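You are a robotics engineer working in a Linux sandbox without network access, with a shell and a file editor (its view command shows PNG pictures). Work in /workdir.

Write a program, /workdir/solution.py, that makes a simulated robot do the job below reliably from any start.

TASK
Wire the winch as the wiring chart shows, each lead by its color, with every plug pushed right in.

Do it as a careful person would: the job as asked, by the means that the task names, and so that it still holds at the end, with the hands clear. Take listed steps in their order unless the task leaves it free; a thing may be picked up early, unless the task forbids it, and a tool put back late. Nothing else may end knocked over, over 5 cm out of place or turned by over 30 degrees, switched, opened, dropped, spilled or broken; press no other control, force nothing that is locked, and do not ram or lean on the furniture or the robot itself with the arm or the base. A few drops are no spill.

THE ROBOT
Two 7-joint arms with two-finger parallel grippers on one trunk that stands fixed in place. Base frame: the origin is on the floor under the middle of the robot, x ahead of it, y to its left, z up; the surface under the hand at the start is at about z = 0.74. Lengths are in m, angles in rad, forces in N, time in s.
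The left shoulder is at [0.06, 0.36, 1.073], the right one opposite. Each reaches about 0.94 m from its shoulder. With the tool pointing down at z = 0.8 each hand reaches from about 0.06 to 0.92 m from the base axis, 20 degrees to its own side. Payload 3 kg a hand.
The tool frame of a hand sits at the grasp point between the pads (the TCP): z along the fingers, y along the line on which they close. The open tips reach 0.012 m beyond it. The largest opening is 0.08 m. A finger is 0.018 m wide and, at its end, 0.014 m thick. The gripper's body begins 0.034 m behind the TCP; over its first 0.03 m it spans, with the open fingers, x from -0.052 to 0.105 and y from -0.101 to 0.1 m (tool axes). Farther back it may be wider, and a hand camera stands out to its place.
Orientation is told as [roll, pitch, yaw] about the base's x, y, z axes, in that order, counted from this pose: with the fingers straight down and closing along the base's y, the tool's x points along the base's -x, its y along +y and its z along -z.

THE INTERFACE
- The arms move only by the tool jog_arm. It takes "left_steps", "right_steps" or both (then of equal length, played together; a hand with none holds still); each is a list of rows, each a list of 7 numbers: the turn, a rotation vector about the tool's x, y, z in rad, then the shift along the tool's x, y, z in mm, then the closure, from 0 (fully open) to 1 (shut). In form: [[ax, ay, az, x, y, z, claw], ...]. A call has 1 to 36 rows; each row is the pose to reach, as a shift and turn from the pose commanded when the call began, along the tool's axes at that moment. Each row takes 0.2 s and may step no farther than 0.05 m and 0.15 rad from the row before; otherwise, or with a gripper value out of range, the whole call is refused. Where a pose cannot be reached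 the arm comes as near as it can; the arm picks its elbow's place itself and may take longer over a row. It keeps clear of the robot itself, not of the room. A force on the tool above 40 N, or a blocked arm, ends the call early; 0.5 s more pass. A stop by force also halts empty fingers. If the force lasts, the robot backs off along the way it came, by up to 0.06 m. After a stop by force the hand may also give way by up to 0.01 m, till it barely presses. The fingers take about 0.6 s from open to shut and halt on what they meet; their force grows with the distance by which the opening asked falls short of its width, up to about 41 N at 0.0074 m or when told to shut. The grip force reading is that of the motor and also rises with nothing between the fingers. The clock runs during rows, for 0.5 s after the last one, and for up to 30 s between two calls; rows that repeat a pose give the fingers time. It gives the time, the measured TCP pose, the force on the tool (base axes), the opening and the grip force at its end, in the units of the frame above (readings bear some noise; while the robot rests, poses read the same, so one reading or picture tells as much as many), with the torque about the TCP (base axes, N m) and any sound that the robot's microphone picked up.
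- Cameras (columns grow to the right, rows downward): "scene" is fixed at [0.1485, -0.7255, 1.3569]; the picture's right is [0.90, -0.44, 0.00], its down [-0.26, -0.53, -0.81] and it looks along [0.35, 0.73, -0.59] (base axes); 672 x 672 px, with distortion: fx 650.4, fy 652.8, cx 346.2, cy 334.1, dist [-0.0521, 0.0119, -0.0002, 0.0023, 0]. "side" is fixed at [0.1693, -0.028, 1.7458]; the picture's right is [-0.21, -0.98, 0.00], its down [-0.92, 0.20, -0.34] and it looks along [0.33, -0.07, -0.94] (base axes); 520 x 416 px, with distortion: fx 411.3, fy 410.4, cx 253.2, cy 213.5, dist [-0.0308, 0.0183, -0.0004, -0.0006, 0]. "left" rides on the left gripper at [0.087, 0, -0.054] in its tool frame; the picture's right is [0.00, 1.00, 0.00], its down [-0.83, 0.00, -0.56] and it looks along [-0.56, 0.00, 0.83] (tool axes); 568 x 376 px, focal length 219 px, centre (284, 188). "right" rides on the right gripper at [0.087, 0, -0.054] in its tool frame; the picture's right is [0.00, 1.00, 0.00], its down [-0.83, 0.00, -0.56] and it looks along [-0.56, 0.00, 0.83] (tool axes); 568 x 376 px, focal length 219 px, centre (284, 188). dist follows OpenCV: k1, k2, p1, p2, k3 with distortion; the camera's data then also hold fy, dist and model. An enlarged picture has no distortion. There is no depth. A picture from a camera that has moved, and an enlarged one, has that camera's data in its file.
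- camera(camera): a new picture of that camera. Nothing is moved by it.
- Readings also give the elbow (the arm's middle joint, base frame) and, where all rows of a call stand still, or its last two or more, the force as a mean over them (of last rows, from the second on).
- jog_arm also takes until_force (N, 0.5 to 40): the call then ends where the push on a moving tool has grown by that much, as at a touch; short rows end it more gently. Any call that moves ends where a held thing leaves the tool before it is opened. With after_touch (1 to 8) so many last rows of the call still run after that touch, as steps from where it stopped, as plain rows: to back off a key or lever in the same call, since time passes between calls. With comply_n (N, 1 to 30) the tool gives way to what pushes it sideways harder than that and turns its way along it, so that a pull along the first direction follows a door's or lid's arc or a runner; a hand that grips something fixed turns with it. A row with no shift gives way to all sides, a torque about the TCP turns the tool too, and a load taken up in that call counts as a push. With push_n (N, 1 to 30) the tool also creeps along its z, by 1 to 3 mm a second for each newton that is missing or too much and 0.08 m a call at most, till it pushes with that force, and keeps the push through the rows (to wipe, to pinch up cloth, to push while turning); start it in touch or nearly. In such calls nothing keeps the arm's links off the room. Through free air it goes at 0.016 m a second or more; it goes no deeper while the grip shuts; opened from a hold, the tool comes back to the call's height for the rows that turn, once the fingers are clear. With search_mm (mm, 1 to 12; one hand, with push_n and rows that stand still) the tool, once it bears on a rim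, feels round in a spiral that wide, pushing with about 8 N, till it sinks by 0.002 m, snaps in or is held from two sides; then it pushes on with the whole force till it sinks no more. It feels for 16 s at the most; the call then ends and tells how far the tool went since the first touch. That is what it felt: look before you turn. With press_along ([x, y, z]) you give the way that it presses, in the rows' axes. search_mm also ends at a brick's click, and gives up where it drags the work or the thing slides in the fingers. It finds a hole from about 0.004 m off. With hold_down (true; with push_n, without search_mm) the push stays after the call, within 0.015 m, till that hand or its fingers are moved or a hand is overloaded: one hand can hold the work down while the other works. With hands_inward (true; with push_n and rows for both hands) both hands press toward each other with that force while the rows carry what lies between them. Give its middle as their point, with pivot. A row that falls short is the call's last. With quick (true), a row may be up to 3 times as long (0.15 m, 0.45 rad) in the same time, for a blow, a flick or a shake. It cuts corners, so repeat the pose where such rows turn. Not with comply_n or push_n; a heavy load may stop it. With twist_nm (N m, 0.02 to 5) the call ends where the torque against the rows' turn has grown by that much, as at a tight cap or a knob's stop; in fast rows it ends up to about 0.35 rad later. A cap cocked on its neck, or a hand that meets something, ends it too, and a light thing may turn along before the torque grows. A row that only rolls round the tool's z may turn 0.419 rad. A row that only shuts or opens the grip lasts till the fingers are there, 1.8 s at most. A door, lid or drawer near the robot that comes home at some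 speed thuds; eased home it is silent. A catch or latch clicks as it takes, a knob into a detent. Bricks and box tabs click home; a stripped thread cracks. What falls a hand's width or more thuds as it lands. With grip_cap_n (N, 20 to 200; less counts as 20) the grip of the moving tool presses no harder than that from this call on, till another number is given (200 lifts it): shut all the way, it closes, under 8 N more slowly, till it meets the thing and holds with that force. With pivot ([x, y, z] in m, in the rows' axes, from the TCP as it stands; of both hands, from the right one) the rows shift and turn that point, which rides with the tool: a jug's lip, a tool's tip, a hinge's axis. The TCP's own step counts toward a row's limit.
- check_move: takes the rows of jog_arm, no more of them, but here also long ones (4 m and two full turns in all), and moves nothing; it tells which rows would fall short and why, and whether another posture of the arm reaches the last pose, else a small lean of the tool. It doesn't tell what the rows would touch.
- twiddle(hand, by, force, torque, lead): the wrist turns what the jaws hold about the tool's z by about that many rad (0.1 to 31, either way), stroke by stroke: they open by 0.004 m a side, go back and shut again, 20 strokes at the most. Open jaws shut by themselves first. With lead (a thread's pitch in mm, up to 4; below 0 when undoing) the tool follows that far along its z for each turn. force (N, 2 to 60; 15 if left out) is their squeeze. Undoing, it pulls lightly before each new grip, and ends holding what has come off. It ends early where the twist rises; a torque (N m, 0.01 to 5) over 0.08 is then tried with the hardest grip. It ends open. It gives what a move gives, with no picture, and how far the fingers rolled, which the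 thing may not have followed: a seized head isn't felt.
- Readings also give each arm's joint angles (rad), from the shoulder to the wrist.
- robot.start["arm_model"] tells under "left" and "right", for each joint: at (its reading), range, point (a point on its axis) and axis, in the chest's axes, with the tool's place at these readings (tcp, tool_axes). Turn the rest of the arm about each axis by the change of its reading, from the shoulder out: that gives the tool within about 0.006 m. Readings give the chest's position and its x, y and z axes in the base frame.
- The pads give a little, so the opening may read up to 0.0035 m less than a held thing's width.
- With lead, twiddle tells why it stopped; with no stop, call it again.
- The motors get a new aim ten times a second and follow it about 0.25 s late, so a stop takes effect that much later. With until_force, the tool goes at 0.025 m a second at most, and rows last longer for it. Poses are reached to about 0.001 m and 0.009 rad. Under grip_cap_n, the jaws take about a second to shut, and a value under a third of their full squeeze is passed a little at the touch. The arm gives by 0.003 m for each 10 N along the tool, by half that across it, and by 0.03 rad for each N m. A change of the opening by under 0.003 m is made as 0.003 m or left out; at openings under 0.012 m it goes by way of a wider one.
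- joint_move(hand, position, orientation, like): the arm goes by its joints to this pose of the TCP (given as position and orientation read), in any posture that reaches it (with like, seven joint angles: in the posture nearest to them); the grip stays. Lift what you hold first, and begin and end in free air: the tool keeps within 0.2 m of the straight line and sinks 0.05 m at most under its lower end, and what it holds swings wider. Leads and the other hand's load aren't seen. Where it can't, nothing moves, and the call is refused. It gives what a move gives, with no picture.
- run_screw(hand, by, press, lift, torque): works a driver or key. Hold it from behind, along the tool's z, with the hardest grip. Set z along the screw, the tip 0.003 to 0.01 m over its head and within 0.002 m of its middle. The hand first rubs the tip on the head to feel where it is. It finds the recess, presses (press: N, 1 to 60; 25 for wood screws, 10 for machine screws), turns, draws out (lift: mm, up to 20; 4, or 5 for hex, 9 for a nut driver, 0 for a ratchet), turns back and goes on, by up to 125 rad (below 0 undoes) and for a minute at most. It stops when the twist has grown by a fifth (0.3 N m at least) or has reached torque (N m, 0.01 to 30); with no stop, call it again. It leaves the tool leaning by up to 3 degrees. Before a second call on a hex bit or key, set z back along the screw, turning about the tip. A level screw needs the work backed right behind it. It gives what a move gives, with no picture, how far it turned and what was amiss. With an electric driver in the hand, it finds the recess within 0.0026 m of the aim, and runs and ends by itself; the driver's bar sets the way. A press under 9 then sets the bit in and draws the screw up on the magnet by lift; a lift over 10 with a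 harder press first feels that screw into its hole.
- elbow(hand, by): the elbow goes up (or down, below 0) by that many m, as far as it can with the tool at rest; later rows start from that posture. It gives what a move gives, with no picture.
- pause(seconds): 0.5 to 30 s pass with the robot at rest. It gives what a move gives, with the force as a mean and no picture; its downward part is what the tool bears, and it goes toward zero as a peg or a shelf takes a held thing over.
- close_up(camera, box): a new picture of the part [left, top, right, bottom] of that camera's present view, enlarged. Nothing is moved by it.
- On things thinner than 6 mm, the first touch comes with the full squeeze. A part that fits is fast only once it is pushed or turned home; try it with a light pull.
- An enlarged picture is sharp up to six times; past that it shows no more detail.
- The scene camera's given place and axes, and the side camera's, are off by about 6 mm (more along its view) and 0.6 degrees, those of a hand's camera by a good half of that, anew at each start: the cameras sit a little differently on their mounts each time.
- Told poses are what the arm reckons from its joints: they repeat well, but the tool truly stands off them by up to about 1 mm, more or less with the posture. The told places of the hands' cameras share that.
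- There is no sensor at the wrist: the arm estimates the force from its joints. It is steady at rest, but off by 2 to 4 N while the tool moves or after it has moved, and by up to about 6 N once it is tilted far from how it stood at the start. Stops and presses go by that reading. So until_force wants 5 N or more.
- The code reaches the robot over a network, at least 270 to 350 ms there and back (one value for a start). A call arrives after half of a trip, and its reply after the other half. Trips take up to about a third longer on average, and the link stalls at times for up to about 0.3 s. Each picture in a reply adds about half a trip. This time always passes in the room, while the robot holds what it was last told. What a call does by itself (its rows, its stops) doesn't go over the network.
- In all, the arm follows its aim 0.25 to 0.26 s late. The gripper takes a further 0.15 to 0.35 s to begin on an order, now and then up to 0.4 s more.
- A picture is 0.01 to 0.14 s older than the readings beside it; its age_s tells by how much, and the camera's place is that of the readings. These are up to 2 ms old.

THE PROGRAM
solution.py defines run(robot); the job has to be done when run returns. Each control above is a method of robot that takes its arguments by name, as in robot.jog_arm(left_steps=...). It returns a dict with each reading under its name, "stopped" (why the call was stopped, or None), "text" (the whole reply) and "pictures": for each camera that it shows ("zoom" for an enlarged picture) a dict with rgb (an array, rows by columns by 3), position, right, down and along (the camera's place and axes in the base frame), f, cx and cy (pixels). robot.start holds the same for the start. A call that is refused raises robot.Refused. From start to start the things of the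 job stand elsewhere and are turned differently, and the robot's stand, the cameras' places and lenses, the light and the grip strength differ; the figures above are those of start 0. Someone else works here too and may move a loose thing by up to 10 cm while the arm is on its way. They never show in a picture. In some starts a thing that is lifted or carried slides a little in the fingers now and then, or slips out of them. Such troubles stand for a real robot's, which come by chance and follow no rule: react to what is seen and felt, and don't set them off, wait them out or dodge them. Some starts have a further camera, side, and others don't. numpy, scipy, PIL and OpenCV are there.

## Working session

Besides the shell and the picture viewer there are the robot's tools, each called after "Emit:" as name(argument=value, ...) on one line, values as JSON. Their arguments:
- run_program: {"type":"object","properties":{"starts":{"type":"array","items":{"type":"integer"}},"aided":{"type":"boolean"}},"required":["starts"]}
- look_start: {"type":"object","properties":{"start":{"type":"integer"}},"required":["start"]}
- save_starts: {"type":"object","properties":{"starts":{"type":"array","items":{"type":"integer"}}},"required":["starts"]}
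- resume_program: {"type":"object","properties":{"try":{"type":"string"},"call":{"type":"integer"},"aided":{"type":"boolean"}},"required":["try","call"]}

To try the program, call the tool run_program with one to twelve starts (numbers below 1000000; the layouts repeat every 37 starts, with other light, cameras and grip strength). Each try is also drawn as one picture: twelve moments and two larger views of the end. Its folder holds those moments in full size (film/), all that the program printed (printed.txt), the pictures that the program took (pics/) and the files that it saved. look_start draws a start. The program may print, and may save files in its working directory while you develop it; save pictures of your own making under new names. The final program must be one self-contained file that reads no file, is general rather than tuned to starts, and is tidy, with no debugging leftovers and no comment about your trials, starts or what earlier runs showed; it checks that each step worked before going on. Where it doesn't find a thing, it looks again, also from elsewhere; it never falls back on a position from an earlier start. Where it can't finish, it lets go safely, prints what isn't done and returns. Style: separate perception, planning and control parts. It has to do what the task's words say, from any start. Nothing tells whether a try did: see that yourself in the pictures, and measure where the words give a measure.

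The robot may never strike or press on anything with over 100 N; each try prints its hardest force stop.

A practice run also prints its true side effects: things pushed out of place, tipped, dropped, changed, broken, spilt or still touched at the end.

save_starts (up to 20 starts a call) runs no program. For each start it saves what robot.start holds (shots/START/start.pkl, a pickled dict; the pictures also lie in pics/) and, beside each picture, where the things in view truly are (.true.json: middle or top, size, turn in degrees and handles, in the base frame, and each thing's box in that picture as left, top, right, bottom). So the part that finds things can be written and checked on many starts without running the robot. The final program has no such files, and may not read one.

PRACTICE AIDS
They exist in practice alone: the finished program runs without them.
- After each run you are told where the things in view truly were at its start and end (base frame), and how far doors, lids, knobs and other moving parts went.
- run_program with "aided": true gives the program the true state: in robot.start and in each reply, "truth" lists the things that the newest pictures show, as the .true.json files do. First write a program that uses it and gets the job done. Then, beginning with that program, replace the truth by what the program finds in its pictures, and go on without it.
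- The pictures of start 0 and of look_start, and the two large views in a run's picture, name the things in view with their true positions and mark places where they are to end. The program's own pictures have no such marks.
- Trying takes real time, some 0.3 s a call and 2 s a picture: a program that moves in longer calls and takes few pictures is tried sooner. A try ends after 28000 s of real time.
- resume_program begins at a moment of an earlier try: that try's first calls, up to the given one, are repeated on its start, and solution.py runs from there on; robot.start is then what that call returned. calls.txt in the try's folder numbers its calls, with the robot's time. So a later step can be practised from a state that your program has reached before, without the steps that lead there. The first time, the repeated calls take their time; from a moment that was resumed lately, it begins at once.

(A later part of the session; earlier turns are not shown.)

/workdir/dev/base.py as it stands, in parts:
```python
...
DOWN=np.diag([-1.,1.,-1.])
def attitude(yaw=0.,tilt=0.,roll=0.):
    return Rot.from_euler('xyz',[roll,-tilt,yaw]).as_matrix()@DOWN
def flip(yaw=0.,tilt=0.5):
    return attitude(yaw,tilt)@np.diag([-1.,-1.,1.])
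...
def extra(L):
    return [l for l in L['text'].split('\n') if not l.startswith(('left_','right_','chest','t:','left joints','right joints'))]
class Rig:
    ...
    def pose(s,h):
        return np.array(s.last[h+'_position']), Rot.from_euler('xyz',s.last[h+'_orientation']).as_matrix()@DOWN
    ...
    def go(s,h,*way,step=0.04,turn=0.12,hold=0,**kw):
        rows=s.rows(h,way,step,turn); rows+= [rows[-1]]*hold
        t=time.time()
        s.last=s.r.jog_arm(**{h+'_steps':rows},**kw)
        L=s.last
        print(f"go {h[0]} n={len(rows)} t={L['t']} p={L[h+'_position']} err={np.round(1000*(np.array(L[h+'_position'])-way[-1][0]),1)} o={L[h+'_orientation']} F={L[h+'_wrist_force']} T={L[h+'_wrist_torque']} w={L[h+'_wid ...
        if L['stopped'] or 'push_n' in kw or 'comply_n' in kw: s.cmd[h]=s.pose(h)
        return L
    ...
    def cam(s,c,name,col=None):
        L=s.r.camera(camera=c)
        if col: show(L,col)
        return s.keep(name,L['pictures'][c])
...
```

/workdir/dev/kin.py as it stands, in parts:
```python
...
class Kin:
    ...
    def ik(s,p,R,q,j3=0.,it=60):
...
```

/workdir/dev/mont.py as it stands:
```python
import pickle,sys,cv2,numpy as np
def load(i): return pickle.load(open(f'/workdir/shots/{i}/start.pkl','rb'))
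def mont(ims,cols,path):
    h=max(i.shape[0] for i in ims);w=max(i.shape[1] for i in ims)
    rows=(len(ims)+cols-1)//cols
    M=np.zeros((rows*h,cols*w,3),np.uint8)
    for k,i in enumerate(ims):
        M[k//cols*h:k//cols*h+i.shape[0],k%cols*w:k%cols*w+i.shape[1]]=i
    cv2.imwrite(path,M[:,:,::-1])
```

```bash
cd /workdir; grep -v lead runs/005_start0/printed.txt | cut -c1-520 ; python3 -c "
import sys,json;sys.path.insert(0,'dev')
from mont import *
L=lambda n:pickle.load(open(f'runs/005_start0/{n}.pkl','rb'))['rgb'][::-1,::-1]
mont([L(n) for n in 'a2 a4 a6 b1 b2 b3 b4 b5 b6'.split()],3,'v/a.png')
"
```

```text
go l n=8 t=2.3 p=[0.4497, 0.3801, 0.9998] err=[-0.3  0.1 -0.2] o=[-0.003, -0.002, 0.0] F=[-0.6, -0.9, 1.1] T=[0.15, -0.03, -0.13] w=0.0799 q=[0.124, -0.389, -0.18, 2.67, -0.086, 0.855, 0.012] real=2.5 
go r n=8 t=5.7 p=[0.495, -0.3132, 0.8269] err=[-0.8 -0.4 -0.6] o=[-0.001, -0.368, 0.349] F=[0.3, -0.1, 1.0] T=[0.06, 0.22, -0.02] w=0.0355 q=[-0.028, 0.276, 0.319, 2.494, 1.864, -0.059, -1.96] real=4.2 
go r n=2 t=7.5 p=[0.4959, -0.3126, 0.7629] err=[0.1 0.2 0.4] o=[-0.001, -0.37, 0.349] F=[-0.7, 1.1, 1.3] T=[-0.17, -0.15, -0.01] w=0.0355 q=[0.295, 0.466, -0.054, 2.36, 2.304, 0.079, -2.393] real=2.0 
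go r n=9 t=9.7 p=[0.4959, -0.3126, 0.7545] err=[0.1 0.2 9. ] o=[0.0, -0.368, 0.349] F=[-0.1, 0.3, 0.8] T=[-0.11, 0.13, 0.02] w=0.0355 q=[0.318, 0.49, -0.079, 2.349, 2.325, 0.096, -2.407] real=2.8 ["stopped in row 7 (right hand): the force on the tool changed by as much as was asked; the commanded pose now lies on the row's line, as far along as the tool got"]
go r n=2 t=11.4 p=[0.496, -0.3125, 0.7544] err=[ 0.1  0.1 -0.6] o=[-0.001, -0.368, 0.349] F=[-0.1, 0.6, 1.0] T=[-0.12, 0.15, 0.03] w=0.0137 q=[0.318, 0.492, -0.079, 2.349, 2.325, 0.096, -2.409] real=2.5 
go r n=2 t=12.6 p=[0.4957, -0.3129, 0.7976] err=[-0.1 -0.1  0.1] o=[-0.001, -0.368, 0.349] F=[-0.6, 0.1, -0.6] T=[-0.06, -0.11, -0.12] w=0.0129 q=[0.195, 0.361, 0.07, 2.417, 2.128, 0.009, -2.22] real=3.9 
go r n=5 t=14.5 p=[0.5876, -0.2968, 0.787] err=[ 0.2 -0.3  0.1] o=[0.0, -0.373, 0.001] F=[-0.7, 0.6, 0.7] T=[-0.1, 0.01, -0.11] w=0.0129 q=[0.126, 0.609, 0.169, 2.018, 2.251, -0.241, -2.054] real=6.0 
    {'name': 'red bullet plug', 'centre': [0.601, -0.297, 0.781], 'yaw': -90.0, 'tilt': 91, 'foot_top_z': [0.77, 0.791]}
    {'name': 'red bullet plug', 'centre': [0.563, -0.393, 0.747], 'yaw': -112.0, 'tilt': 90, 'foot_top_z': [0.737, 0.757]}
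go r n=17 t=17.6 p=[0.591, -0.297, 0.7864] err=[-47.4  -0.5  -0.5] o=[-0.004, -0.366, 0.0] F=[-0.5, 1.3, -0.2] T=[-0.1, 0.07, 0.0] w=0.0129 q=[0.089, 0.625, 0.209, 1.998, 2.232, -0.267, -2.049] real=6.3 ["stopped in row 7 (right hand): the force on the tool changed by as much as was asked; the commanded pose now lies on the row's line, as far along as the tool got"]
    {'name': 'red bullet plug', 'centre': [0.604, -0.297, 0.78], 'yaw': -89.0, 'tilt': 93, 'foot_top_z': [0.769, 0.792]}
    {'name': 'red bullet plug', 'centre': [0.563, -0.393, 0.747], 'yaw': -112.0, 'tilt': 90, 'foot_top_z': [0.737, 0.757]}
go r n=11 t=21.2 p=[0.5912, -0.2969, 0.7858] err=[ 0.2  0.1 -0.6] o=[0.002, -0.363, -0.003] F=[-31.2, 1.9, 2.3] T=[-0.1, 0.19, -0.02] w=0.0129 q=[0.061, 0.634, 0.237, 1.99, 2.225, -0.278, -2.053] real=7.8 
    {'name': 'red bullet plug', 'centre': [0.604, -0.297, 0.78], 'yaw': -88.0, 'tilt': 95, 'foot_top_z': [0.767, 0.792]}
    {'name': 'red bullet plug', 'centre': [0.563, -0.393, 0.747], 'yaw': -112.0, 'tilt': 90, 'foot_top_z': [0.737, 0.757]}
go r n=2 t=23.9 p=[0.6024, -0.2967, 0.7872] err=[11.2  0.2  1.4] o=[0.002, -0.38, 0.005] F=[-0.3, 0.9, 0.5] T=[-0.19, -0.05, -0.05] w=0.0278 q=[0.063, 0.642, 0.234, 1.97, 2.201, -0.272, -2.04] real=5.1 
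go r n=4 t=25.6 p=[0.541, -0.2974, 0.8563] err=[ 9.8 -0.5  0.5] o=[0.002, -0.382, 0.005] F=[0.4, 2.7, 1.0] T=[-0.16, 0.15, -0.08] w=0.0278 q=[-0.049, 0.374, 0.377, 2.22, 2.257, -0.305, -2.051] real=3.3 
    {'name': 'red bullet plug', 'centre': [0.599, -0.299, 0.747], 'yaw': -100.0, 'tilt': 90, 'foot_top_z': [0.74, 0.755]}
    {'name': 'red bullet plug', 'centre': [0.564, -0.391, 0.747], 'yaw': -112.0, 'tilt': 90, 'foot_top_z': [0.74, 0.755]}
go r n=4 t=27.7 p=[0.5359, -0.1792, 0.8281] err=[ 9.8 -0.5  0.6] o=[0.003, -0.382, 0.121] F=[0.0, 0.0, -0.2] T=[-0.01, 0.08, -0.03] w=0.0359 q=[0.374, 0.483, 0.197, 2.124, 2.215, -0.302, -1.869] real=2.1 
go r n=2 t=29.5 p=[0.5375, -0.1791, 0.7637] err=[11.4 -0.4  1.2] o=[0.006, -0.382, 0.119] F=[0.1, -0.2, 0.8] T=[0.03, 0.07, 0.01] w=0.0359 q=[0.712, 0.628, -0.148, 2.117, 2.178, -0.103, -1.709] real=1.6 
go r n=9 t=31.8 p=[0.5366, -0.1791, 0.7546] err=[10.5 -0.4  9.1] o=[0.002, -0.382, 0.12] F=[0.1, 0.9, 0.9] T=[-0.04, 0.11, 0.01] w=0.0359 q=[0.737, 0.656, -0.176, 2.098, 2.246, -0.087, -1.768] real=3.9 ["stopped in row 7 (right hand): the force on the tool changed by as much as was asked; the commanded pose now lies on the row's line, as far along as the tool got"]
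go r n=2 t=33.7 p=[0.5372, -0.1785, 0.7555] err=[0.6 0.6 0.4] o=[0.0, -0.372, 0.128] F=[0.7, 1.2, 1.6] T=[-0.04, 0.16, -0.1] w=0.0137 q=[0.681, 0.651, -0.119, 2.093, 2.208, -0.115, -1.756] real=2.5 
go r n=2 t=35.1 p=[0.5269, -0.1786, 0.7971] err=[ 0.8  0.1 -0.4] o=[0.0, -0.37, 0.127] F=[0.2, 1.4, -0.1] T=[-0.11, 0.02, -0.02] w=0.0137 q=[0.548, 0.527, 0.035, 2.161, 2.152, -0.211, -1.744] real=3.0 
go r n=4 t=36.7 p=[0.5877, -0.141, 0.7871] err=[ 0.3  0.5 -0.9] o=[0.0, -0.37, 0.007] F=[-0.5, 0.9, 0.1] T=[-0.09, 0.06, -0.03] w=0.0137 q=[0.372, 0.747, 0.236, 1.789, 2.244, -0.438, -1.836] real=5.6 
    {'name': 'black bullet plug', 'centre': [0.59, -0.141, 0.78], 'yaw': -90.0, 'tilt': 90, 'foot_top_z': [0.772, 0.788]}
    {'name': 'black bullet plug', 'centre': [0.547, -0.243, 0.747], 'yaw': -110.0, 'tilt': 90, 'foot_top_z': [0.738, 0.756]}
go r n=6 t=49.2 p=[0.6274, -0.1401, 0.7899] err=[40.   1.4  1.9] o=[-0.014, -0.33, 0.003] F=[-2.0, 0.2, 0.5] T=[-0.09, -0.07, -0.06] w=0.0137 q=[0.276, 0.885, 0.305, 1.511, 2.402, -0.592, -2.117] real=29.9 ['the right tool went since the first touch: [0.0156, 0.0005, 0.0016]', 'stopped in row 6 (right hand): it sank and bears again, or is held from two sides; the commanded pose is now the measured one']
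    {'name': 'black bullet plug', 'centre': [0.629, -0.14, 0.782], 'yaw': -90.0, 'tilt': 90, 'foot_top_z': [0.774, 0.79]}
    {'name': 'black bullet plug', 'centre': [0.561, -0.261, 0.747], 'yaw': -127.0, 'tilt': 90, 'foot_top_z': [0.738, 0.757]}
go r n=11 t=50.7 p=[0.6274, -0.1401, 0.7899] err=[0. 0. 0.] o=[-0.016, -0.33, 0.003] F=[-1.3, 0.0, -0.1] T=[-0.12, -0.06, -0.07] w=0.0137 q=[0.276, 0.885, 0.305, 1.511, 2.402, -0.59, -2.115] real=2.3 ['right hand out of reach, approached as far as the arm can: row 1 (row 1: joint 6 at its end (1 is at the shoulder); short by 0.0 m and 0.035 rad)']
    {'name': 'black bullet plug', 'centre': [0.629, -0.14, 0.782], 'yaw': -90.0, 'tilt': 90, 'foot_top_z': [0.774, 0.79]}
    {'name': 'black bullet plug', 'centre': [0.561, -0.261, 0.747], 'yaw': -127.0, 'tilt': 90, 'foot_top_z': [0.738, 0.757]}
go r n=2 t=53.0 p=[0.6272, -0.1411, 0.7895] err=[-0.2 -1.  -0.4] o=[-0.005, -0.361, 0.0] F=[-4.7, -1.1, -0.4] T=[-0.2, -0.01, 0.06] w=0.0274 q=[0.309, 0.855, 0.264, 1.562, 2.381, -0.532, -2.063] real=3.3 
go r n=4 t=54.6 p=[0.568, -0.1404, 0.8598] err=[ 0.6 -0.3 -0.1] o=[0.0, -0.37, 0.0] F=[0.3, 1.5, 0.3] T=[-0.07, 0.07, -0.09] w=0.0278 q=[0.328, 0.576, 0.288, 1.857, 2.395, -0.52, -1.976] real=1.8 
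    {'name': 'black bullet plug', 'centre': [0.629, -0.14, 0.782], 'yaw': -90.0, 'tilt': 91, 'foot_top_z': [0.773, 0.79]}
    {'name': 'black bullet plug', 'centre': [0.561, -0.26, 0.747], 'yaw': -127.0, 'tilt': 90, 'foot_top_z': [0.738, 0.756]}
go r n=3 t=56.5 p=[0.5221, -0.0358, 0.8273] err=[-0.2 -0.5 -0.2] o=[0.0, -0.368, -0.193] F=[-0.4, 0.8, -0.1] T=[-0.02, -0.01, 0.07] w=0.0355 q=[0.942, 0.752, -0.232, 1.637, 2.869, -0.574, -1.944] real=1.8 
go r n=2 t=58.2 p=[0.5229, -0.0358, 0.7623] err=[ 0.6 -0.5 -0.2] o=[0.002, -0.365, -0.192] F=[0.5, 1.0, 0.9] T=[-0.04, 0.18, -0.05] w=0.0355 q=[0.871, 0.871, -0.108, 1.614, 2.667, -0.503, -1.742] real=1.9 
go r n=9 t=60.5 p=[0.5223, -0.0356, 0.7542] err=[ 0.  -0.3  8.7] o=[0.0, -0.366, -0.19] F=[0.0, 0.1, 1.5] T=[0.1, 0.02, 0.04] w=0.0355 q=[0.822, 0.881, -0.024, 1.628, 2.524, -0.51, -1.618] real=2.7 ["stopped in row 7 (right hand): the force on the tool changed by as much as was asked; the commanded pose now lies on the row's line, as far along as the tool got"]
go r n=2 t=62.2 p=[0.523, -0.0356, 0.7545] err=[ 0.7  0.  -0.2] o=[-0.002, -0.373, -0.191] F=[0.2, 1.3, 0.7] T=[0.0, 0.11, 0.02] w=0.0137 q=[0.834, 0.883, -0.037, 1.63, 2.519, -0.506, -1.607] real=3.8 
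go r n=2 t=63.5 p=[0.5218, -0.0353, 0.7971] err=[-0.5  0.  -0.4] o=[-0.002, -0.373, -0.191] F=[-0.2, 2.0, -0.5] T=[-0.16, 0.02, -0.14] w=0.0137 q=[0.794, 0.791, 0.012, 1.665, 2.515, -0.567, -1.635] real=3.0 
go r n=6 t=65.1 p=[0.5373, 0.0184, 0.7889] err=[-50.1 -19.6   1.9] o=[0.012, -0.382, -0.054] F=[-1.0, 0.8, 0.9] T=[-0.08, -0.04, 0.0] w=0.0137 q=[0.923, 0.915, -0.166, 1.429, 2.85, -0.569, -2.025] real=4.3 ['right hand out of reach, approached as far as the arm can: row 4 (row 4: joint 5, 6 at its end (1 is at the shoulder); short by 0.021 m and 0.052 rad)']
    {'name': 'green bullet plug', 'centre': [0.55, 0.018, 0.782], 'yaw': -93.0, 'tilt': 91, 'foot_top_z': [0.774, 0.79]}
    {'name': 'green bullet plug', 'centre': [0.524, -0.102, 0.747], 'yaw': -109.0, 'tilt': 90, 'foot_top_z': [0.738, 0.756]}
go r n=17 t=67.7 p=[0.5471, 0.0167, 0.7886] err=[-91.3 -21.3   1.6] o=[0.012, -0.384, -0.045] F=[-0.5, 0.8, 1.2] T=[-0.06, 0.0, -0.07] w=0.0137 q=[0.892, 0.93, -0.147, 1.395, 2.84, -0.579, -2.047] real=5.7 ['right hand out of reach, approached as far as the arm can: row 4 (row 4: joint 5, 6 at its end (1 is at the shoulder); short by 0.001 m and 0.0 rad)']
    {'name': 'green bullet plug', 'centre': [0.56, 0.017, 0.782], 'yaw': -92.0, 'tilt': 91, 'foot_top_z': [0.774, 0.79]}
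    {'name': 'green bullet plug', 'centre': [0.524, -0.103, 0.747], 'yaw': -110.0, 'tilt': 90, 'foot_top_z': [0.738, 0.756]}
go r n=11 t=69.2 p=[0.5476, 0.0156, 0.7887] err=[ 0.5 -1.1  0.1] o=[0.012, -0.384, -0.037] F=[-0.1, 0.8, 0.3] T=[-0.05, 0.04, -0.08] w=0.0137 q=[0.887, 0.925, -0.141, 1.401, 2.836, -0.574, -2.054] real=2.6 ['right hand out of reach, approached as far as the arm can: row 1 (row 1: joint 5, 6 at its end (1 is at the shoulder); short by 0.0 m and 0.035 rad)']
    {'name': 'green bullet plug', 'centre': [0.561, 0.016, 0.782], 'yaw': -92.0, 'tilt': 91, 'foot_top_z': [0.774, 0.79]}
    {'name': 'green bullet plug', 'centre': [0.524, -0.103, 0.747], 'yaw': -110.0, 'tilt': 90, 'foot_top_z': [0.737, 0.757]}
go r n=2 t=71.5 p=[0.5474, 0.0153, 0.7873] err=[-0.2 -0.3 -1.4] o=[0.012, -0.384, -0.028] F=[-1.3, 0.7, 1.0] T=[-0.03, 0.01, -0.09] w=0.0278 q=[0.883, 0.925, -0.138, 1.405, 2.833, -0.569, -2.061] real=3.6 
go r n=4 t=73.9 p=[0.4864, 0.0156, 0.8567] err=[-1.2  0.  -2. ] o=[0.012, -0.384, -0.019] F=[0.6, -0.3, 0.5] T=[0.15, 0.15, 0.0] w=0.0278 q=[1.037, 0.681, -0.215, 1.667, 2.852, -0.574, -2.014] real=4.3 
    {'name': 'green bullet plug', 'centre': [0.555, 0.002, 0.747], 'yaw': -98.0, 'tilt': 90, 'foot_top_z': [0.74, 0.755]}
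    {'name': 'green bullet plug', 'centre': [0.524, -0.1, 0.747], 'yaw': -110.0, 'tilt': 90, 'foot_top_z': [0.74, 0.755]}
```

View /workdir/v/a.png

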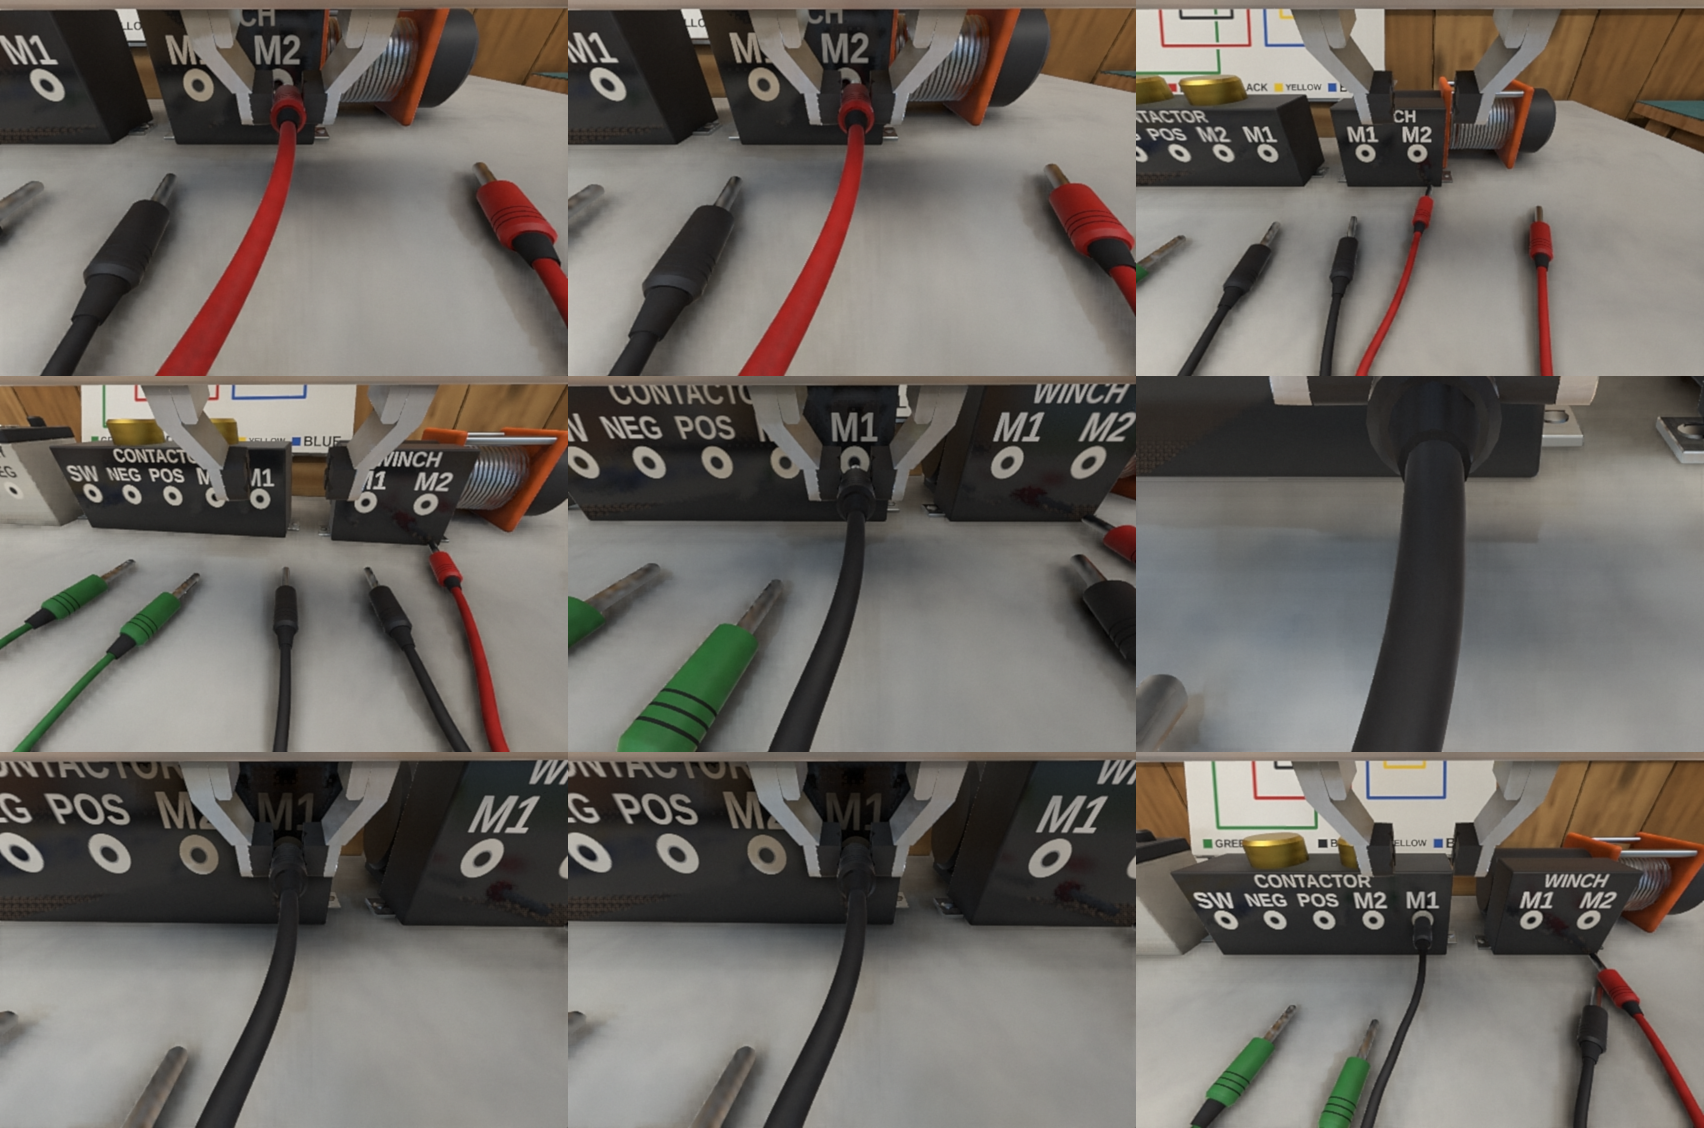

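```bash
cd /workdir; python3 -c "
import sys;sys.path.insert(0,'dev')
from mont import *;from kin import *;from base import *
np.set_printoptions(precision=2,suppress=True,linewidth=200)
K=Kin(load(0),'right')
for th in (0.45,):
  for x,y in ((0.45,-0.6),(0.45,-0.36),(0.45,0),(0.6,-0.6),(0.6,-0.36),(0.6,0),(0.6,0.2),(0.8,-0.36),(0.8,-0.1)):
    print(x,y)
    for j3 in (-1.5,-1.1,-0.7,-0.3):
      q,e=K.ik(np.array([x,y,0.76]),flip(0,th),[1,0.7,-0.9,2,-1.3,0.5,-1.5],j3,150)
      print('   ',q,'elbow',K.fk(q)[2][3],'!' if e>1e-3 else '')
"
```

```text
0.45 -0.6
    [-1.3   0.68  0.53  2.18 -2.79 -0.07 -1.27] elbow [ 0.17 -0.59  1.27] 
    [-1.3   0.68  0.54  2.18 -2.79 -0.07 -1.26] elbow [ 0.17 -0.59  1.27] 
    [-1.3   0.68  0.54  2.18 -2.79 -0.07 -1.26] elbow [ 0.17 -0.59  1.27] 
    [-1.3   0.68  0.54  2.19 -2.79 -0.07 -1.26] elbow [ 0.17 -0.59  1.27] 
0.45 -0.36
    [ 0.48  0.43 -0.35  2.48 -2.86  0.19  0.52] elbow [ 0.25 -0.29  1.33] !
    [ 0.3   0.41 -0.23  2.47 -2.86  0.18  0.32] elbow [ 0.26 -0.32  1.33] !
    [ 0.12  0.4  -0.09  2.47 -2.86  0.18  0.12] elbow [ 0.26 -0.34  1.33] !
    [-0.09  0.4   0.06  2.48 -2.86  0.18 -0.1 ] elbow [ 0.26 -0.37  1.33] !
0.45 0
    [ 1.42  0.69 -0.68  2.35 -0.67 -0.09 -1.53] elbow [ 0.15 -0.12  1.28] 
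    [ 1.42  0.69 -0.68  2.35 -0.67 -0.09 -1.54] elbow [ 0.15 -0.12  1.28] 
    [ 1.4   0.68 -0.67  2.33 -0.82 -0.08 -1.41] elbow [ 0.15 -0.12  1.28] 
    [ 0.99  0.58 -0.3   2.23 -1.42  0.14 -0.98] elbow [ 0.21 -0.17  1.29] 
0.6 -0.6
    [ 0.12  1.09 -0.92  1.87 -1.36 -0.58 -1.83] elbow [ 0.37 -0.39  1.17] !
    [ 0.02  1.01 -0.78  1.87 -1.43 -0.58 -1.86] elbow [ 0.36 -0.41  1.19] !
    [-0.12  0.92 -0.6   1.87 -1.52 -0.58 -1.89] elbow [ 0.34 -0.44  1.21] !
    [-0.38  0.82 -0.3   1.86 -1.72 -0.45 -1.86] elbow [ 0.32 -0.49  1.23] 
0.6 -0.36
    [ 0.79  1.07 -1.03  2.2  -1.13 -0.58 -1.62] elbow [ 0.32 -0.2   1.19] !
    [-0.04  0.66 -0.01  1.94 -2.86 -0.09 -0.31] elbow [ 0.32 -0.37  1.27] !
    [-0.05  0.66 -0.    1.94 -2.86 -0.09 -0.32] elbow [ 0.32 -0.37  1.27] !
    [-0.05  0.66 -0.    1.95 -2.86 -0.09 -0.32] elbow [ 0.32 -0.37  1.27] 
0.6 0
    [ 1.86  1.73 -1.33  1.89  1.88  0.96 -3.23] elbow [ 0.05 -0.04  1.  ] !
    [ 1.72  1.4  -1.1   1.87  1.61  0.63 -3.29] elbow [ 0.09 -0.03  1.09] 
    [ 1.3   0.94 -0.6   1.94  0.87  0.13 -3.01] elbow [ 0.18 -0.09  1.2 ] 
    [ 0.84  0.77 -0.3   1.96 -0.71  0.09 -1.79] elbow [ 0.26 -0.17  1.25] 
0.6 0.2
    [ 1.65  1.73 -1.43  1.26  1.53  0.96 -2.7 ] elbow [ 0.12 -0.04  1.01] !
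    [ 1.57  1.51 -1.1   1.27  1.13  0.73 -2.64] elbow [ 0.13 -0.04  1.06] 
    [ 1.36  1.24 -0.7   1.33  0.51  0.52 -2.41] elbow [ 0.18 -0.06  1.12] 
    [ 1.06  1.08 -0.3   1.35 -0.22  0.47 -2.01] elbow [ 0.24 -0.1   1.15] 
0.8 -0.36
    [ 0.99  1.73 -1.45  1.58  2.11  1.11 -3.65] elbow [ 0.3  -0.14  1.01] !
    [ 0.95  1.64 -1.29  1.56  1.96  0.95 -3.65] elbow [ 0.31 -0.15  1.03] !
    [ 0.44  1.03 -0.44  1.57  1.09  0.28 -3.65] elbow [ 0.35 -0.26  1.17] !
    [ 0.26  0.96 -0.23  1.62  0.74  0.17 -3.65] elbow [ 0.36 -0.3   1.19] !
0.8 -0.1
    [ 1.19  1.73 -1.42  1.32  1.82  0.93 -3.33] elbow [ 0.25 -0.1   1.01] !
    [ 1.1   1.51 -1.1   1.31  1.47  0.69 -3.35] elbow [ 0.27 -0.11  1.06] 
    [ 0.9   1.25 -0.7   1.34  0.96  0.43 -3.23] elbow [ 0.3  -0.14  1.11] 
    [ 0.6   1.08 -0.3   1.41  0.19  0.27 -2.81] elbow [ 0.33 -0.2   1.15] 
```

```bash
cd /workdir; python3 -c "
import sys;sys.path.insert(0,'dev')
from mont import *;from kin import *;from base import *
np.set_printoptions(precision=2,suppress=True,linewidth=200)
K=Kin(load(0),'right')
for th in (0.45,):
  for x,y in ((0.45,-0.6),(0.45,-0.36),(0.45,0),(0.6,-0.6),(0.6,-0.36),(0.6,0),(0.6,0.2),(0.8,-0.36),(0.8,-0.1)):
    print(x,y)
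    for j3 in (0.2,0.5,0.8,1.1):
      q,e=K.ik(np.array([x,y,0.76]),flip(0,th),[np.arctan2(y+.36,x-.06)-0.7,0.8,0.7,2,-1.6,0.5,-1.2],j3,150)
      print('   ',q,'elbow',K.fk(q)[2][3],'!' if e>1e-3 else '')
"
```

```text
0.45 -0.6
    [-1.31  0.68  0.54  2.19 -2.79 -0.07 -1.27] elbow [ 0.17 -0.59  1.27] 
    [-1.35  0.69  0.55  2.21 -2.62 -0.05 -1.48] elbow [ 0.16 -0.6   1.27] 
    [-1.73  0.86  0.8   2.36 -2.07  0.18 -2.28] elbow [ 0.07 -0.64  1.24] 
    [-2.16  1.36  1.09  2.46 -2.03  0.69 -2.7 ] elbow [-0.05 -0.66  1.1 ] 
0.45 -0.36
    [-0.36  0.41  0.27  2.49 -2.86  0.2  -0.38] elbow [ 0.25 -0.41  1.33] !
    [-0.67  0.46  0.5   2.52 -2.71  0.24 -0.7 ] elbow [ 0.24 -0.46  1.32] 
    [-1.08  0.6   0.8   2.57 -2.5   0.37 -1.12] elbow [ 0.22 -0.53  1.3 ] 
    [-1.59  1.08  1.08  2.68 -2.35  0.76 -1.72] elbow [ 0.13 -0.66  1.19] 
0.45 0
    [ 0.5   0.56  0.2   2.22 -1.6   0.37 -0.96] elbow [ 0.26 -0.23  1.3 ] 
    [ 0.21  0.62  0.5   2.23 -1.69  0.52 -0.97] elbow [ 0.29 -0.27  1.29] 
    [-0.08  0.76  0.8   2.24 -1.79  0.72 -1.02] elbow [ 0.32 -0.32  1.26] 
    [-0.37  1.08  1.1   2.27 -1.96  1.06 -1.12] elbow [ 0.36 -0.4   1.19] 
0.6 -0.6
    [-0.88  0.74  0.27  2.15 -0.89 -0.13 -2.94] elbow [ 0.25 -0.55  1.25] 
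    [-1.12  0.84  0.5   2.05 -1.45  0.04 -2.53] elbow [ 0.22 -0.6   1.23] 
    [-1.4   1.01  0.8   2.05 -1.65  0.28 -2.51] elbow [ 0.17 -0.64  1.19] 
    [-1.67  1.35  1.1   2.07 -1.85  0.65 -2.62] elbow [ 0.1  -0.68  1.1 ] 
0.6 -0.36
    [-0.35  0.65  0.2   2.08 -2.2   0.03 -1.17] elbow [ 0.31 -0.43  1.28] 
    [-0.67  0.71  0.5   2.15 -2.05  0.19 -1.47] elbow [ 0.29 -0.49  1.27] 
    [-0.98  0.86  0.8   2.2  -2.02  0.4  -1.68] elbow [ 0.26 -0.56  1.24] 
    [-1.3   1.23  1.1   2.26 -2.1   0.77 -1.93] elbow [ 0.21 -0.64  1.14] 
0.6 0
    [ 0.36  0.77  0.2   1.88 -1.32  0.35 -1.43] elbow [ 0.31 -0.25  1.24] 
    [ 0.1   0.84  0.5   1.87 -1.51  0.52 -1.39] elbow [ 0.34 -0.29  1.23] 
    [-0.15  0.99  0.8   1.87 -1.7   0.73 -1.4 ] elbow [ 0.36 -0.35  1.2 ] 
    [-0.38  1.27  1.1   1.89 -1.92  1.02 -1.47] elbow [ 0.38 -0.41  1.13] 
0.6 0.2
    [ 0.69  1.07  0.2   1.29 -0.89  0.63 -1.69] elbow [ 0.29 -0.15  1.15] 
    [ 0.49  1.14  0.5   1.27 -1.2   0.77 -1.6 ] elbow [ 0.32 -0.17  1.14] 
    [ 0.33  1.27  0.8   1.26 -1.49  0.93 -1.56] elbow [ 0.34 -0.2   1.11] 
    [ 0.19  1.45  1.1   1.26 -1.78  1.12 -1.57] elbow [ 0.36 -0.23  1.08] 
0.8 -0.36
    [-0.23  0.96  0.2   1.62 -0.68  0.15 -2.64] elbow [ 0.36 -0.41  1.19] 
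    [-0.49  1.05  0.5   1.56 -1.16  0.32 -2.38] elbow [ 0.35 -0.47  1.17] 
    [-0.7   1.2   0.8   1.54 -1.48  0.52 -2.3 ] elbow [ 0.34 -0.52  1.13] 
    [-0.87  1.43  1.1   1.54 -1.77  0.76 -2.32] elbow [ 0.32 -0.56  1.08] 
0.8 -0.1
    [ 0.17  1.07  0.2   1.36 -0.81  0.38 -2.21] elbow [ 0.37 -0.29  1.15] 
    [-0.04  1.14  0.5   1.32 -1.17  0.53 -2.07] elbow [ 0.38 -0.33  1.14] 
    [-0.22  1.27  0.8   1.31 -1.48  0.7  -2.02] elbow [ 0.38 -0.37  1.11] 
    [-0.36  1.47  1.1   1.31 -1.77  0.9  -2.03] elbow [ 0.38 -0.4   1.07] 
```

```bash
cd /workdir; cat > dev/e4.py <<'E'
def run(robot):
    g=Rig(robot); h='right'; TH=0.5; K=Kin(robot.start,h)
    g.go('left',([0.45,0.38,1.0],attitude(0,0)))
    def jm(p,R):
        p=np.array(p)
        q,e=K.ik(p,R,[np.arctan2(p[1]+.36,p[0]-.06)-0.9,0.9,0.9,2,-1.8,0.6,-1.4],0.95,100)
        t=time.time()
        L=g.last=robot.joint_move(hand=h,position=[float(a) for a in p],orientation=[float(a) for a in Rot.from_matrix(R@DOWN).as_euler('xyz')],like=[float(a) for a in q])
        print('jm',np.round(q,3),e,L['t'],L[h+'_joint angles'],L[h+'_position'],L[h+'_orientation'],extra(L),time.time()-t); g.cmd[h]=(p,R)
    def one(tag,c,psi,S,mode,col):
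        psi=np.radians(psi); d=np.array([np.cos(psi),np.sin(psi),0]); c=np.array([*c,0.7475])
        T=c-0.016*d; R=flip(psi,TH)
        jm(T+[0,0,0.15],R)
        g.go(h,(T+[0,0,0.015],R,0.6))
        L=g.go(h,(T+[0,0,-0.002],R),step=0.002,until_force=6)
        p,_=g.pose(h)
        g.go(h,(p+[0,0,0.0005],R),(p+[0,0,0.0005],R,1.0))
        p,_=g.pose(h); hz=p[2]-0.7475
        g.go(h,(T+[0,0,0.05],R))
        S=np.array(S); R=flip(0,TH)
        g.go(h,(S+[-0.10,0,hz],R),step=0.025)
        g.cam(h,tag+'1',col)
        g.go(h,(S+[-0.058,0,hz],R),step=0.025)
        P=S+[-0.058,0,hz]; ax=[float(a) for a in R.T@[1,0,0]]
        if mode==0:
            g.go(h,(S+[-0.005,0,hz],R),step=0.003,until_force=32)
        if mode==1:
            g.go(h,(P,R),hold=5,push_n=28,press_along=ax,search_mm=5)
        if mode==2:
            g.go(h,(S+[-0.005,0,hz],R),step=0.003,until_force=32,comply_n=3)
        g.cam(h,tag+'4',col)
        p,_=g.pose(h)
        g.go(h,(p,R),hold=10,push_n=30,press_along=ax)
        g.cam(h,tag+'5',col)
        p,_=g.pose(h)
        g.go(h,(p-[0.011,0,0],R),(p-[0.011,0,0],R,0.65),hold=1)
        g.go(h,(p+[-0.02,0,0.04],R),(p+[-0.09,0,0.07],R))
        g.cam(h,tag+'6',col)
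    one('a',(0.509,-0.308),20,[0.640,-0.295,0.782],0,'red')
    one('b',(0.540,-0.177),7,[0.640,-0.140,0.782],1,'black')
    one('c',(0.536,-0.038),-11,[0.640,0.040,0.782],2,'green')
    R=flip(0,TH)
    g.go(h,([0.5,0.1,1.05],R)); g.go(h,([0.5,-0.3,1.05],R)); g.go(h,([0.5,-0.3,0.85],R));g.go(h,([0.5,-0.3,0.85],R),hold=20)
    g.go(h,([0.5,-0.6,0.85],R)); g.go(h,([0.75,-0.6,0.85],R));g.go(h,([0.5,0.1,0.9],R));g.go(h,([0.5,-0.3,0.85],R))
E
cat dev/base.py dev/kin.py dev/e4.py > solution.py
```

```text
(no output)
```

Emit:
run_program(starts=[0], aided=true)

```text
start 0: the program ran to its end; ended at 103 s after 54 calls; force stops 0; side effects: none; picture: runs/006_start0/film.png
truly, at the start (base frame, m): green winch lead middle [0.416, -0.048, 0.743]; green bullet plug middle [0.536, -0.038, 0.747], turned -101.0 degrees; green bullet plug middle [0.524, -0.101, 0.747], turned -101.0 degrees; red winch lead middle [0.411, -0.377, 0.744]; red bullet plug middle [0.509, -0.308, 0.747], turned -70.0 degrees; red bullet plug middle [0.53, -0.368, 0.747], turned -70.0 degrees; black winch lead middle [0.429, -0.222, 0.744]; black bullet plug middle [0.54, -0.177, 0.747], turned -83.0 degrees; black bullet plug middle [0.547, -0.241, 0.747], turned -83.0 degrees; yellow winch lead middle [0.417, 0.24, 0.744]; yellow bullet plug middle [0.529, 0.282, 0.747], turned -85.0 degrees; yellow bullet plug middle [0.534, 0.218, 0.747], turned -85.0 degrees; blue winch lead middle [0.435, 0.089, 0.744]; blue bullet plug middle [0.527, 0.165, 0.747], turned -66.0 degrees; blue bullet plug middle [0.553, 0.106, 0.747], turned -66.0 degrees
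truly, at the end (base frame, m): green winch lead middle [0.487, 0.022, 0.756]; green bullet plug middle [0.634, 0.04, 0.782], turned -90.0 degrees; green bullet plug middle [0.524, -0.104, 0.747], turned -137.0 degrees; red winch lead middle [0.5, -0.31, 0.759]; red bullet plug middle [0.634, -0.291, 0.782], turned -90.0 degrees; red bullet plug middle [0.575, -0.408, 0.747], turned -123.0 degrees; black winch lead middle [0.498, -0.155, 0.756]; black bullet plug middle [0.634, -0.14, 0.782], turned -90.0 degrees; black bullet plug middle [0.563, -0.262, 0.747], turned -128.0 degrees; yellow winch lead middle [0.417, 0.24, 0.744]; yellow bullet plug middle [0.529, 0.282, 0.747], turned -85.0 degrees; yellow bullet plug middle [0.534, 0.218, 0.747], turned -85.0 degrees; blue winch lead middle [0.435, 0.089, 0.744]; blue bullet plug middle [0.527, 0.165, 0.747], turned -66.0 degrees; blue bullet plug middle [0.553, 0.106, 0.747], turned -66.0 degrees
 1.2, -0.6] T=[0.0, -0.08, -0.05] w=0.0278 q=[-0.068, 0.656, 0.827, 2.058, -1.503, 0.71, -1.332] real=3.2 
    {'name': 'green winch lead', 'centre': [0.487, 0.022, 0.756], 'corners': [[0.479, 0.072, 0.76], [0.423, 0.023, 0.744], [0.5, -0.079, 0.747], [0.6, 0.04, 0.781]], 'top_z': 0.781}
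    {'name': 'green bullet plug', 'centre': [0.634, 0.04, 0.782], 'yaw': -90.0, 'tilt': 91, 'foot_top_z': [0.773, 0.79]}
    {'name': 'green bullet plug', 'centre': [0.524, -0.104, 0.747], 'yaw': -137.0, 'tilt': 90, 'foot_top_z': [0.737, 0.757]}
go r n=6 t=80.5 p=[0.5083, 0.0993, 1.0491] err=[ 8.3 -0.7 -0.9] o=[0.0, 0.508, -3.136] F=[0.2, 0.1, 0.5] T=[-0.07, 0.12, -0.03] w=0.0278 q=[-0.178, 0.375, 1.14, 1.974, -0.993, 0.906, -1.66] real=2.4 
go r n=10 t=83.5 p=[0.5098, -0.3005, 1.0489] err=[ 9.8 -0.5 -1.1] o=[-0.002, 0.51, -3.138] F=[0.9, 1.7, 1.3] T=[-0.16, 0.23, -0.2] w=0.0278 q=[-0.072, -0.44, 0.234, 2.768, 0.075, 0.3, -3.046] real=3.1 
go r n=5 t=86.3 p=[0.5118, -0.3002, 0.8485] err=[11.8 -0.2 -1.5] o=[0.002, 0.509, -3.142] F=[-0.7, 1.0, 1.1] T=[-0.01, 0.01, -0.12] w=0.0278 q=[-2.255, -0.335, 2.335, 2.773, -0.394, -0.41, -2.564] real=4.4 
go r n=21 t=91.4 p=[0.5116, -0.3003, 0.8487] err=[11.6 -0.3 -1.3] o=[0.002, 0.509, -3.14] F=[-0.5, 1.2, 1.0] T=[0.02, 0.03, -0.14] w=0.0278 q=[-2.257, -0.333, 2.335, 2.775, -0.398, -0.41, -2.566] real=5.4 
go r n=8 t=93.5 p=[0.5126, -0.4873, 0.8504] err=[ 12.6 112.7   0.4] o=[0.01, 0.506, -3.134] F=[0.4, 1.3, 0.8] T=[-0.08, 0.13, -0.14] w=0.0278 q=[-2.869, -0.436, 2.323, 2.58, -1.134, -0.564, -2.367] real=3.7 ['right hand out of reach, approached as far as the arm can: row 6 (row 6: joint 1, 6 at its end (1 is at the shoulder); short by 0.039 m and 0.0 rad)']
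go r n=7 t=95.2 p=[0.619, -0.4847, 0.851] err=[-131.   115.3    1. ] o=[0.018, 0.501, -3.137] F=[-0.5, -0.1, -0.4] T=[0.04, -0.04, -0.08] w=0.0278 q=[-2.857, -0.67, 2.346, 2.098, -1.532, -0.571, -1.724] real=2.3 ['right hand out of reach, approached as far as the arm can: row 4 (row 4: joint 1, 6 at its end (1 is at the shoulder); short by 0.036 m and 0.017 rad)']
go r n=19 t=99.8 p=[0.3724, 0.2175, 0.8889] err=[-127.6  117.5  -11.1] o=[0.021, 0.501, -3.138] F=[0.8, 1.7, 1.3] T=[-0.2, 0.16, -0.03] w=0.0278 q=[-1.435, -0.593, 2.534, 1.943, -0.29, 0.546, -1.689] real=6.0 
go r n=11 t=103.1 p=[0.3693, -0.1837, 0.8451] err=[-130.7  116.3   -4.9] o=[0.011, 0.501, -3.138] F=[0.5, 1.5, 0.5] T=[-0.02, 0.14, -0.23] w=0.0278 q=[-1.119, -0.045, 1.548, 2.777, -2.047, 0.19, -0.686] real=5.2
```

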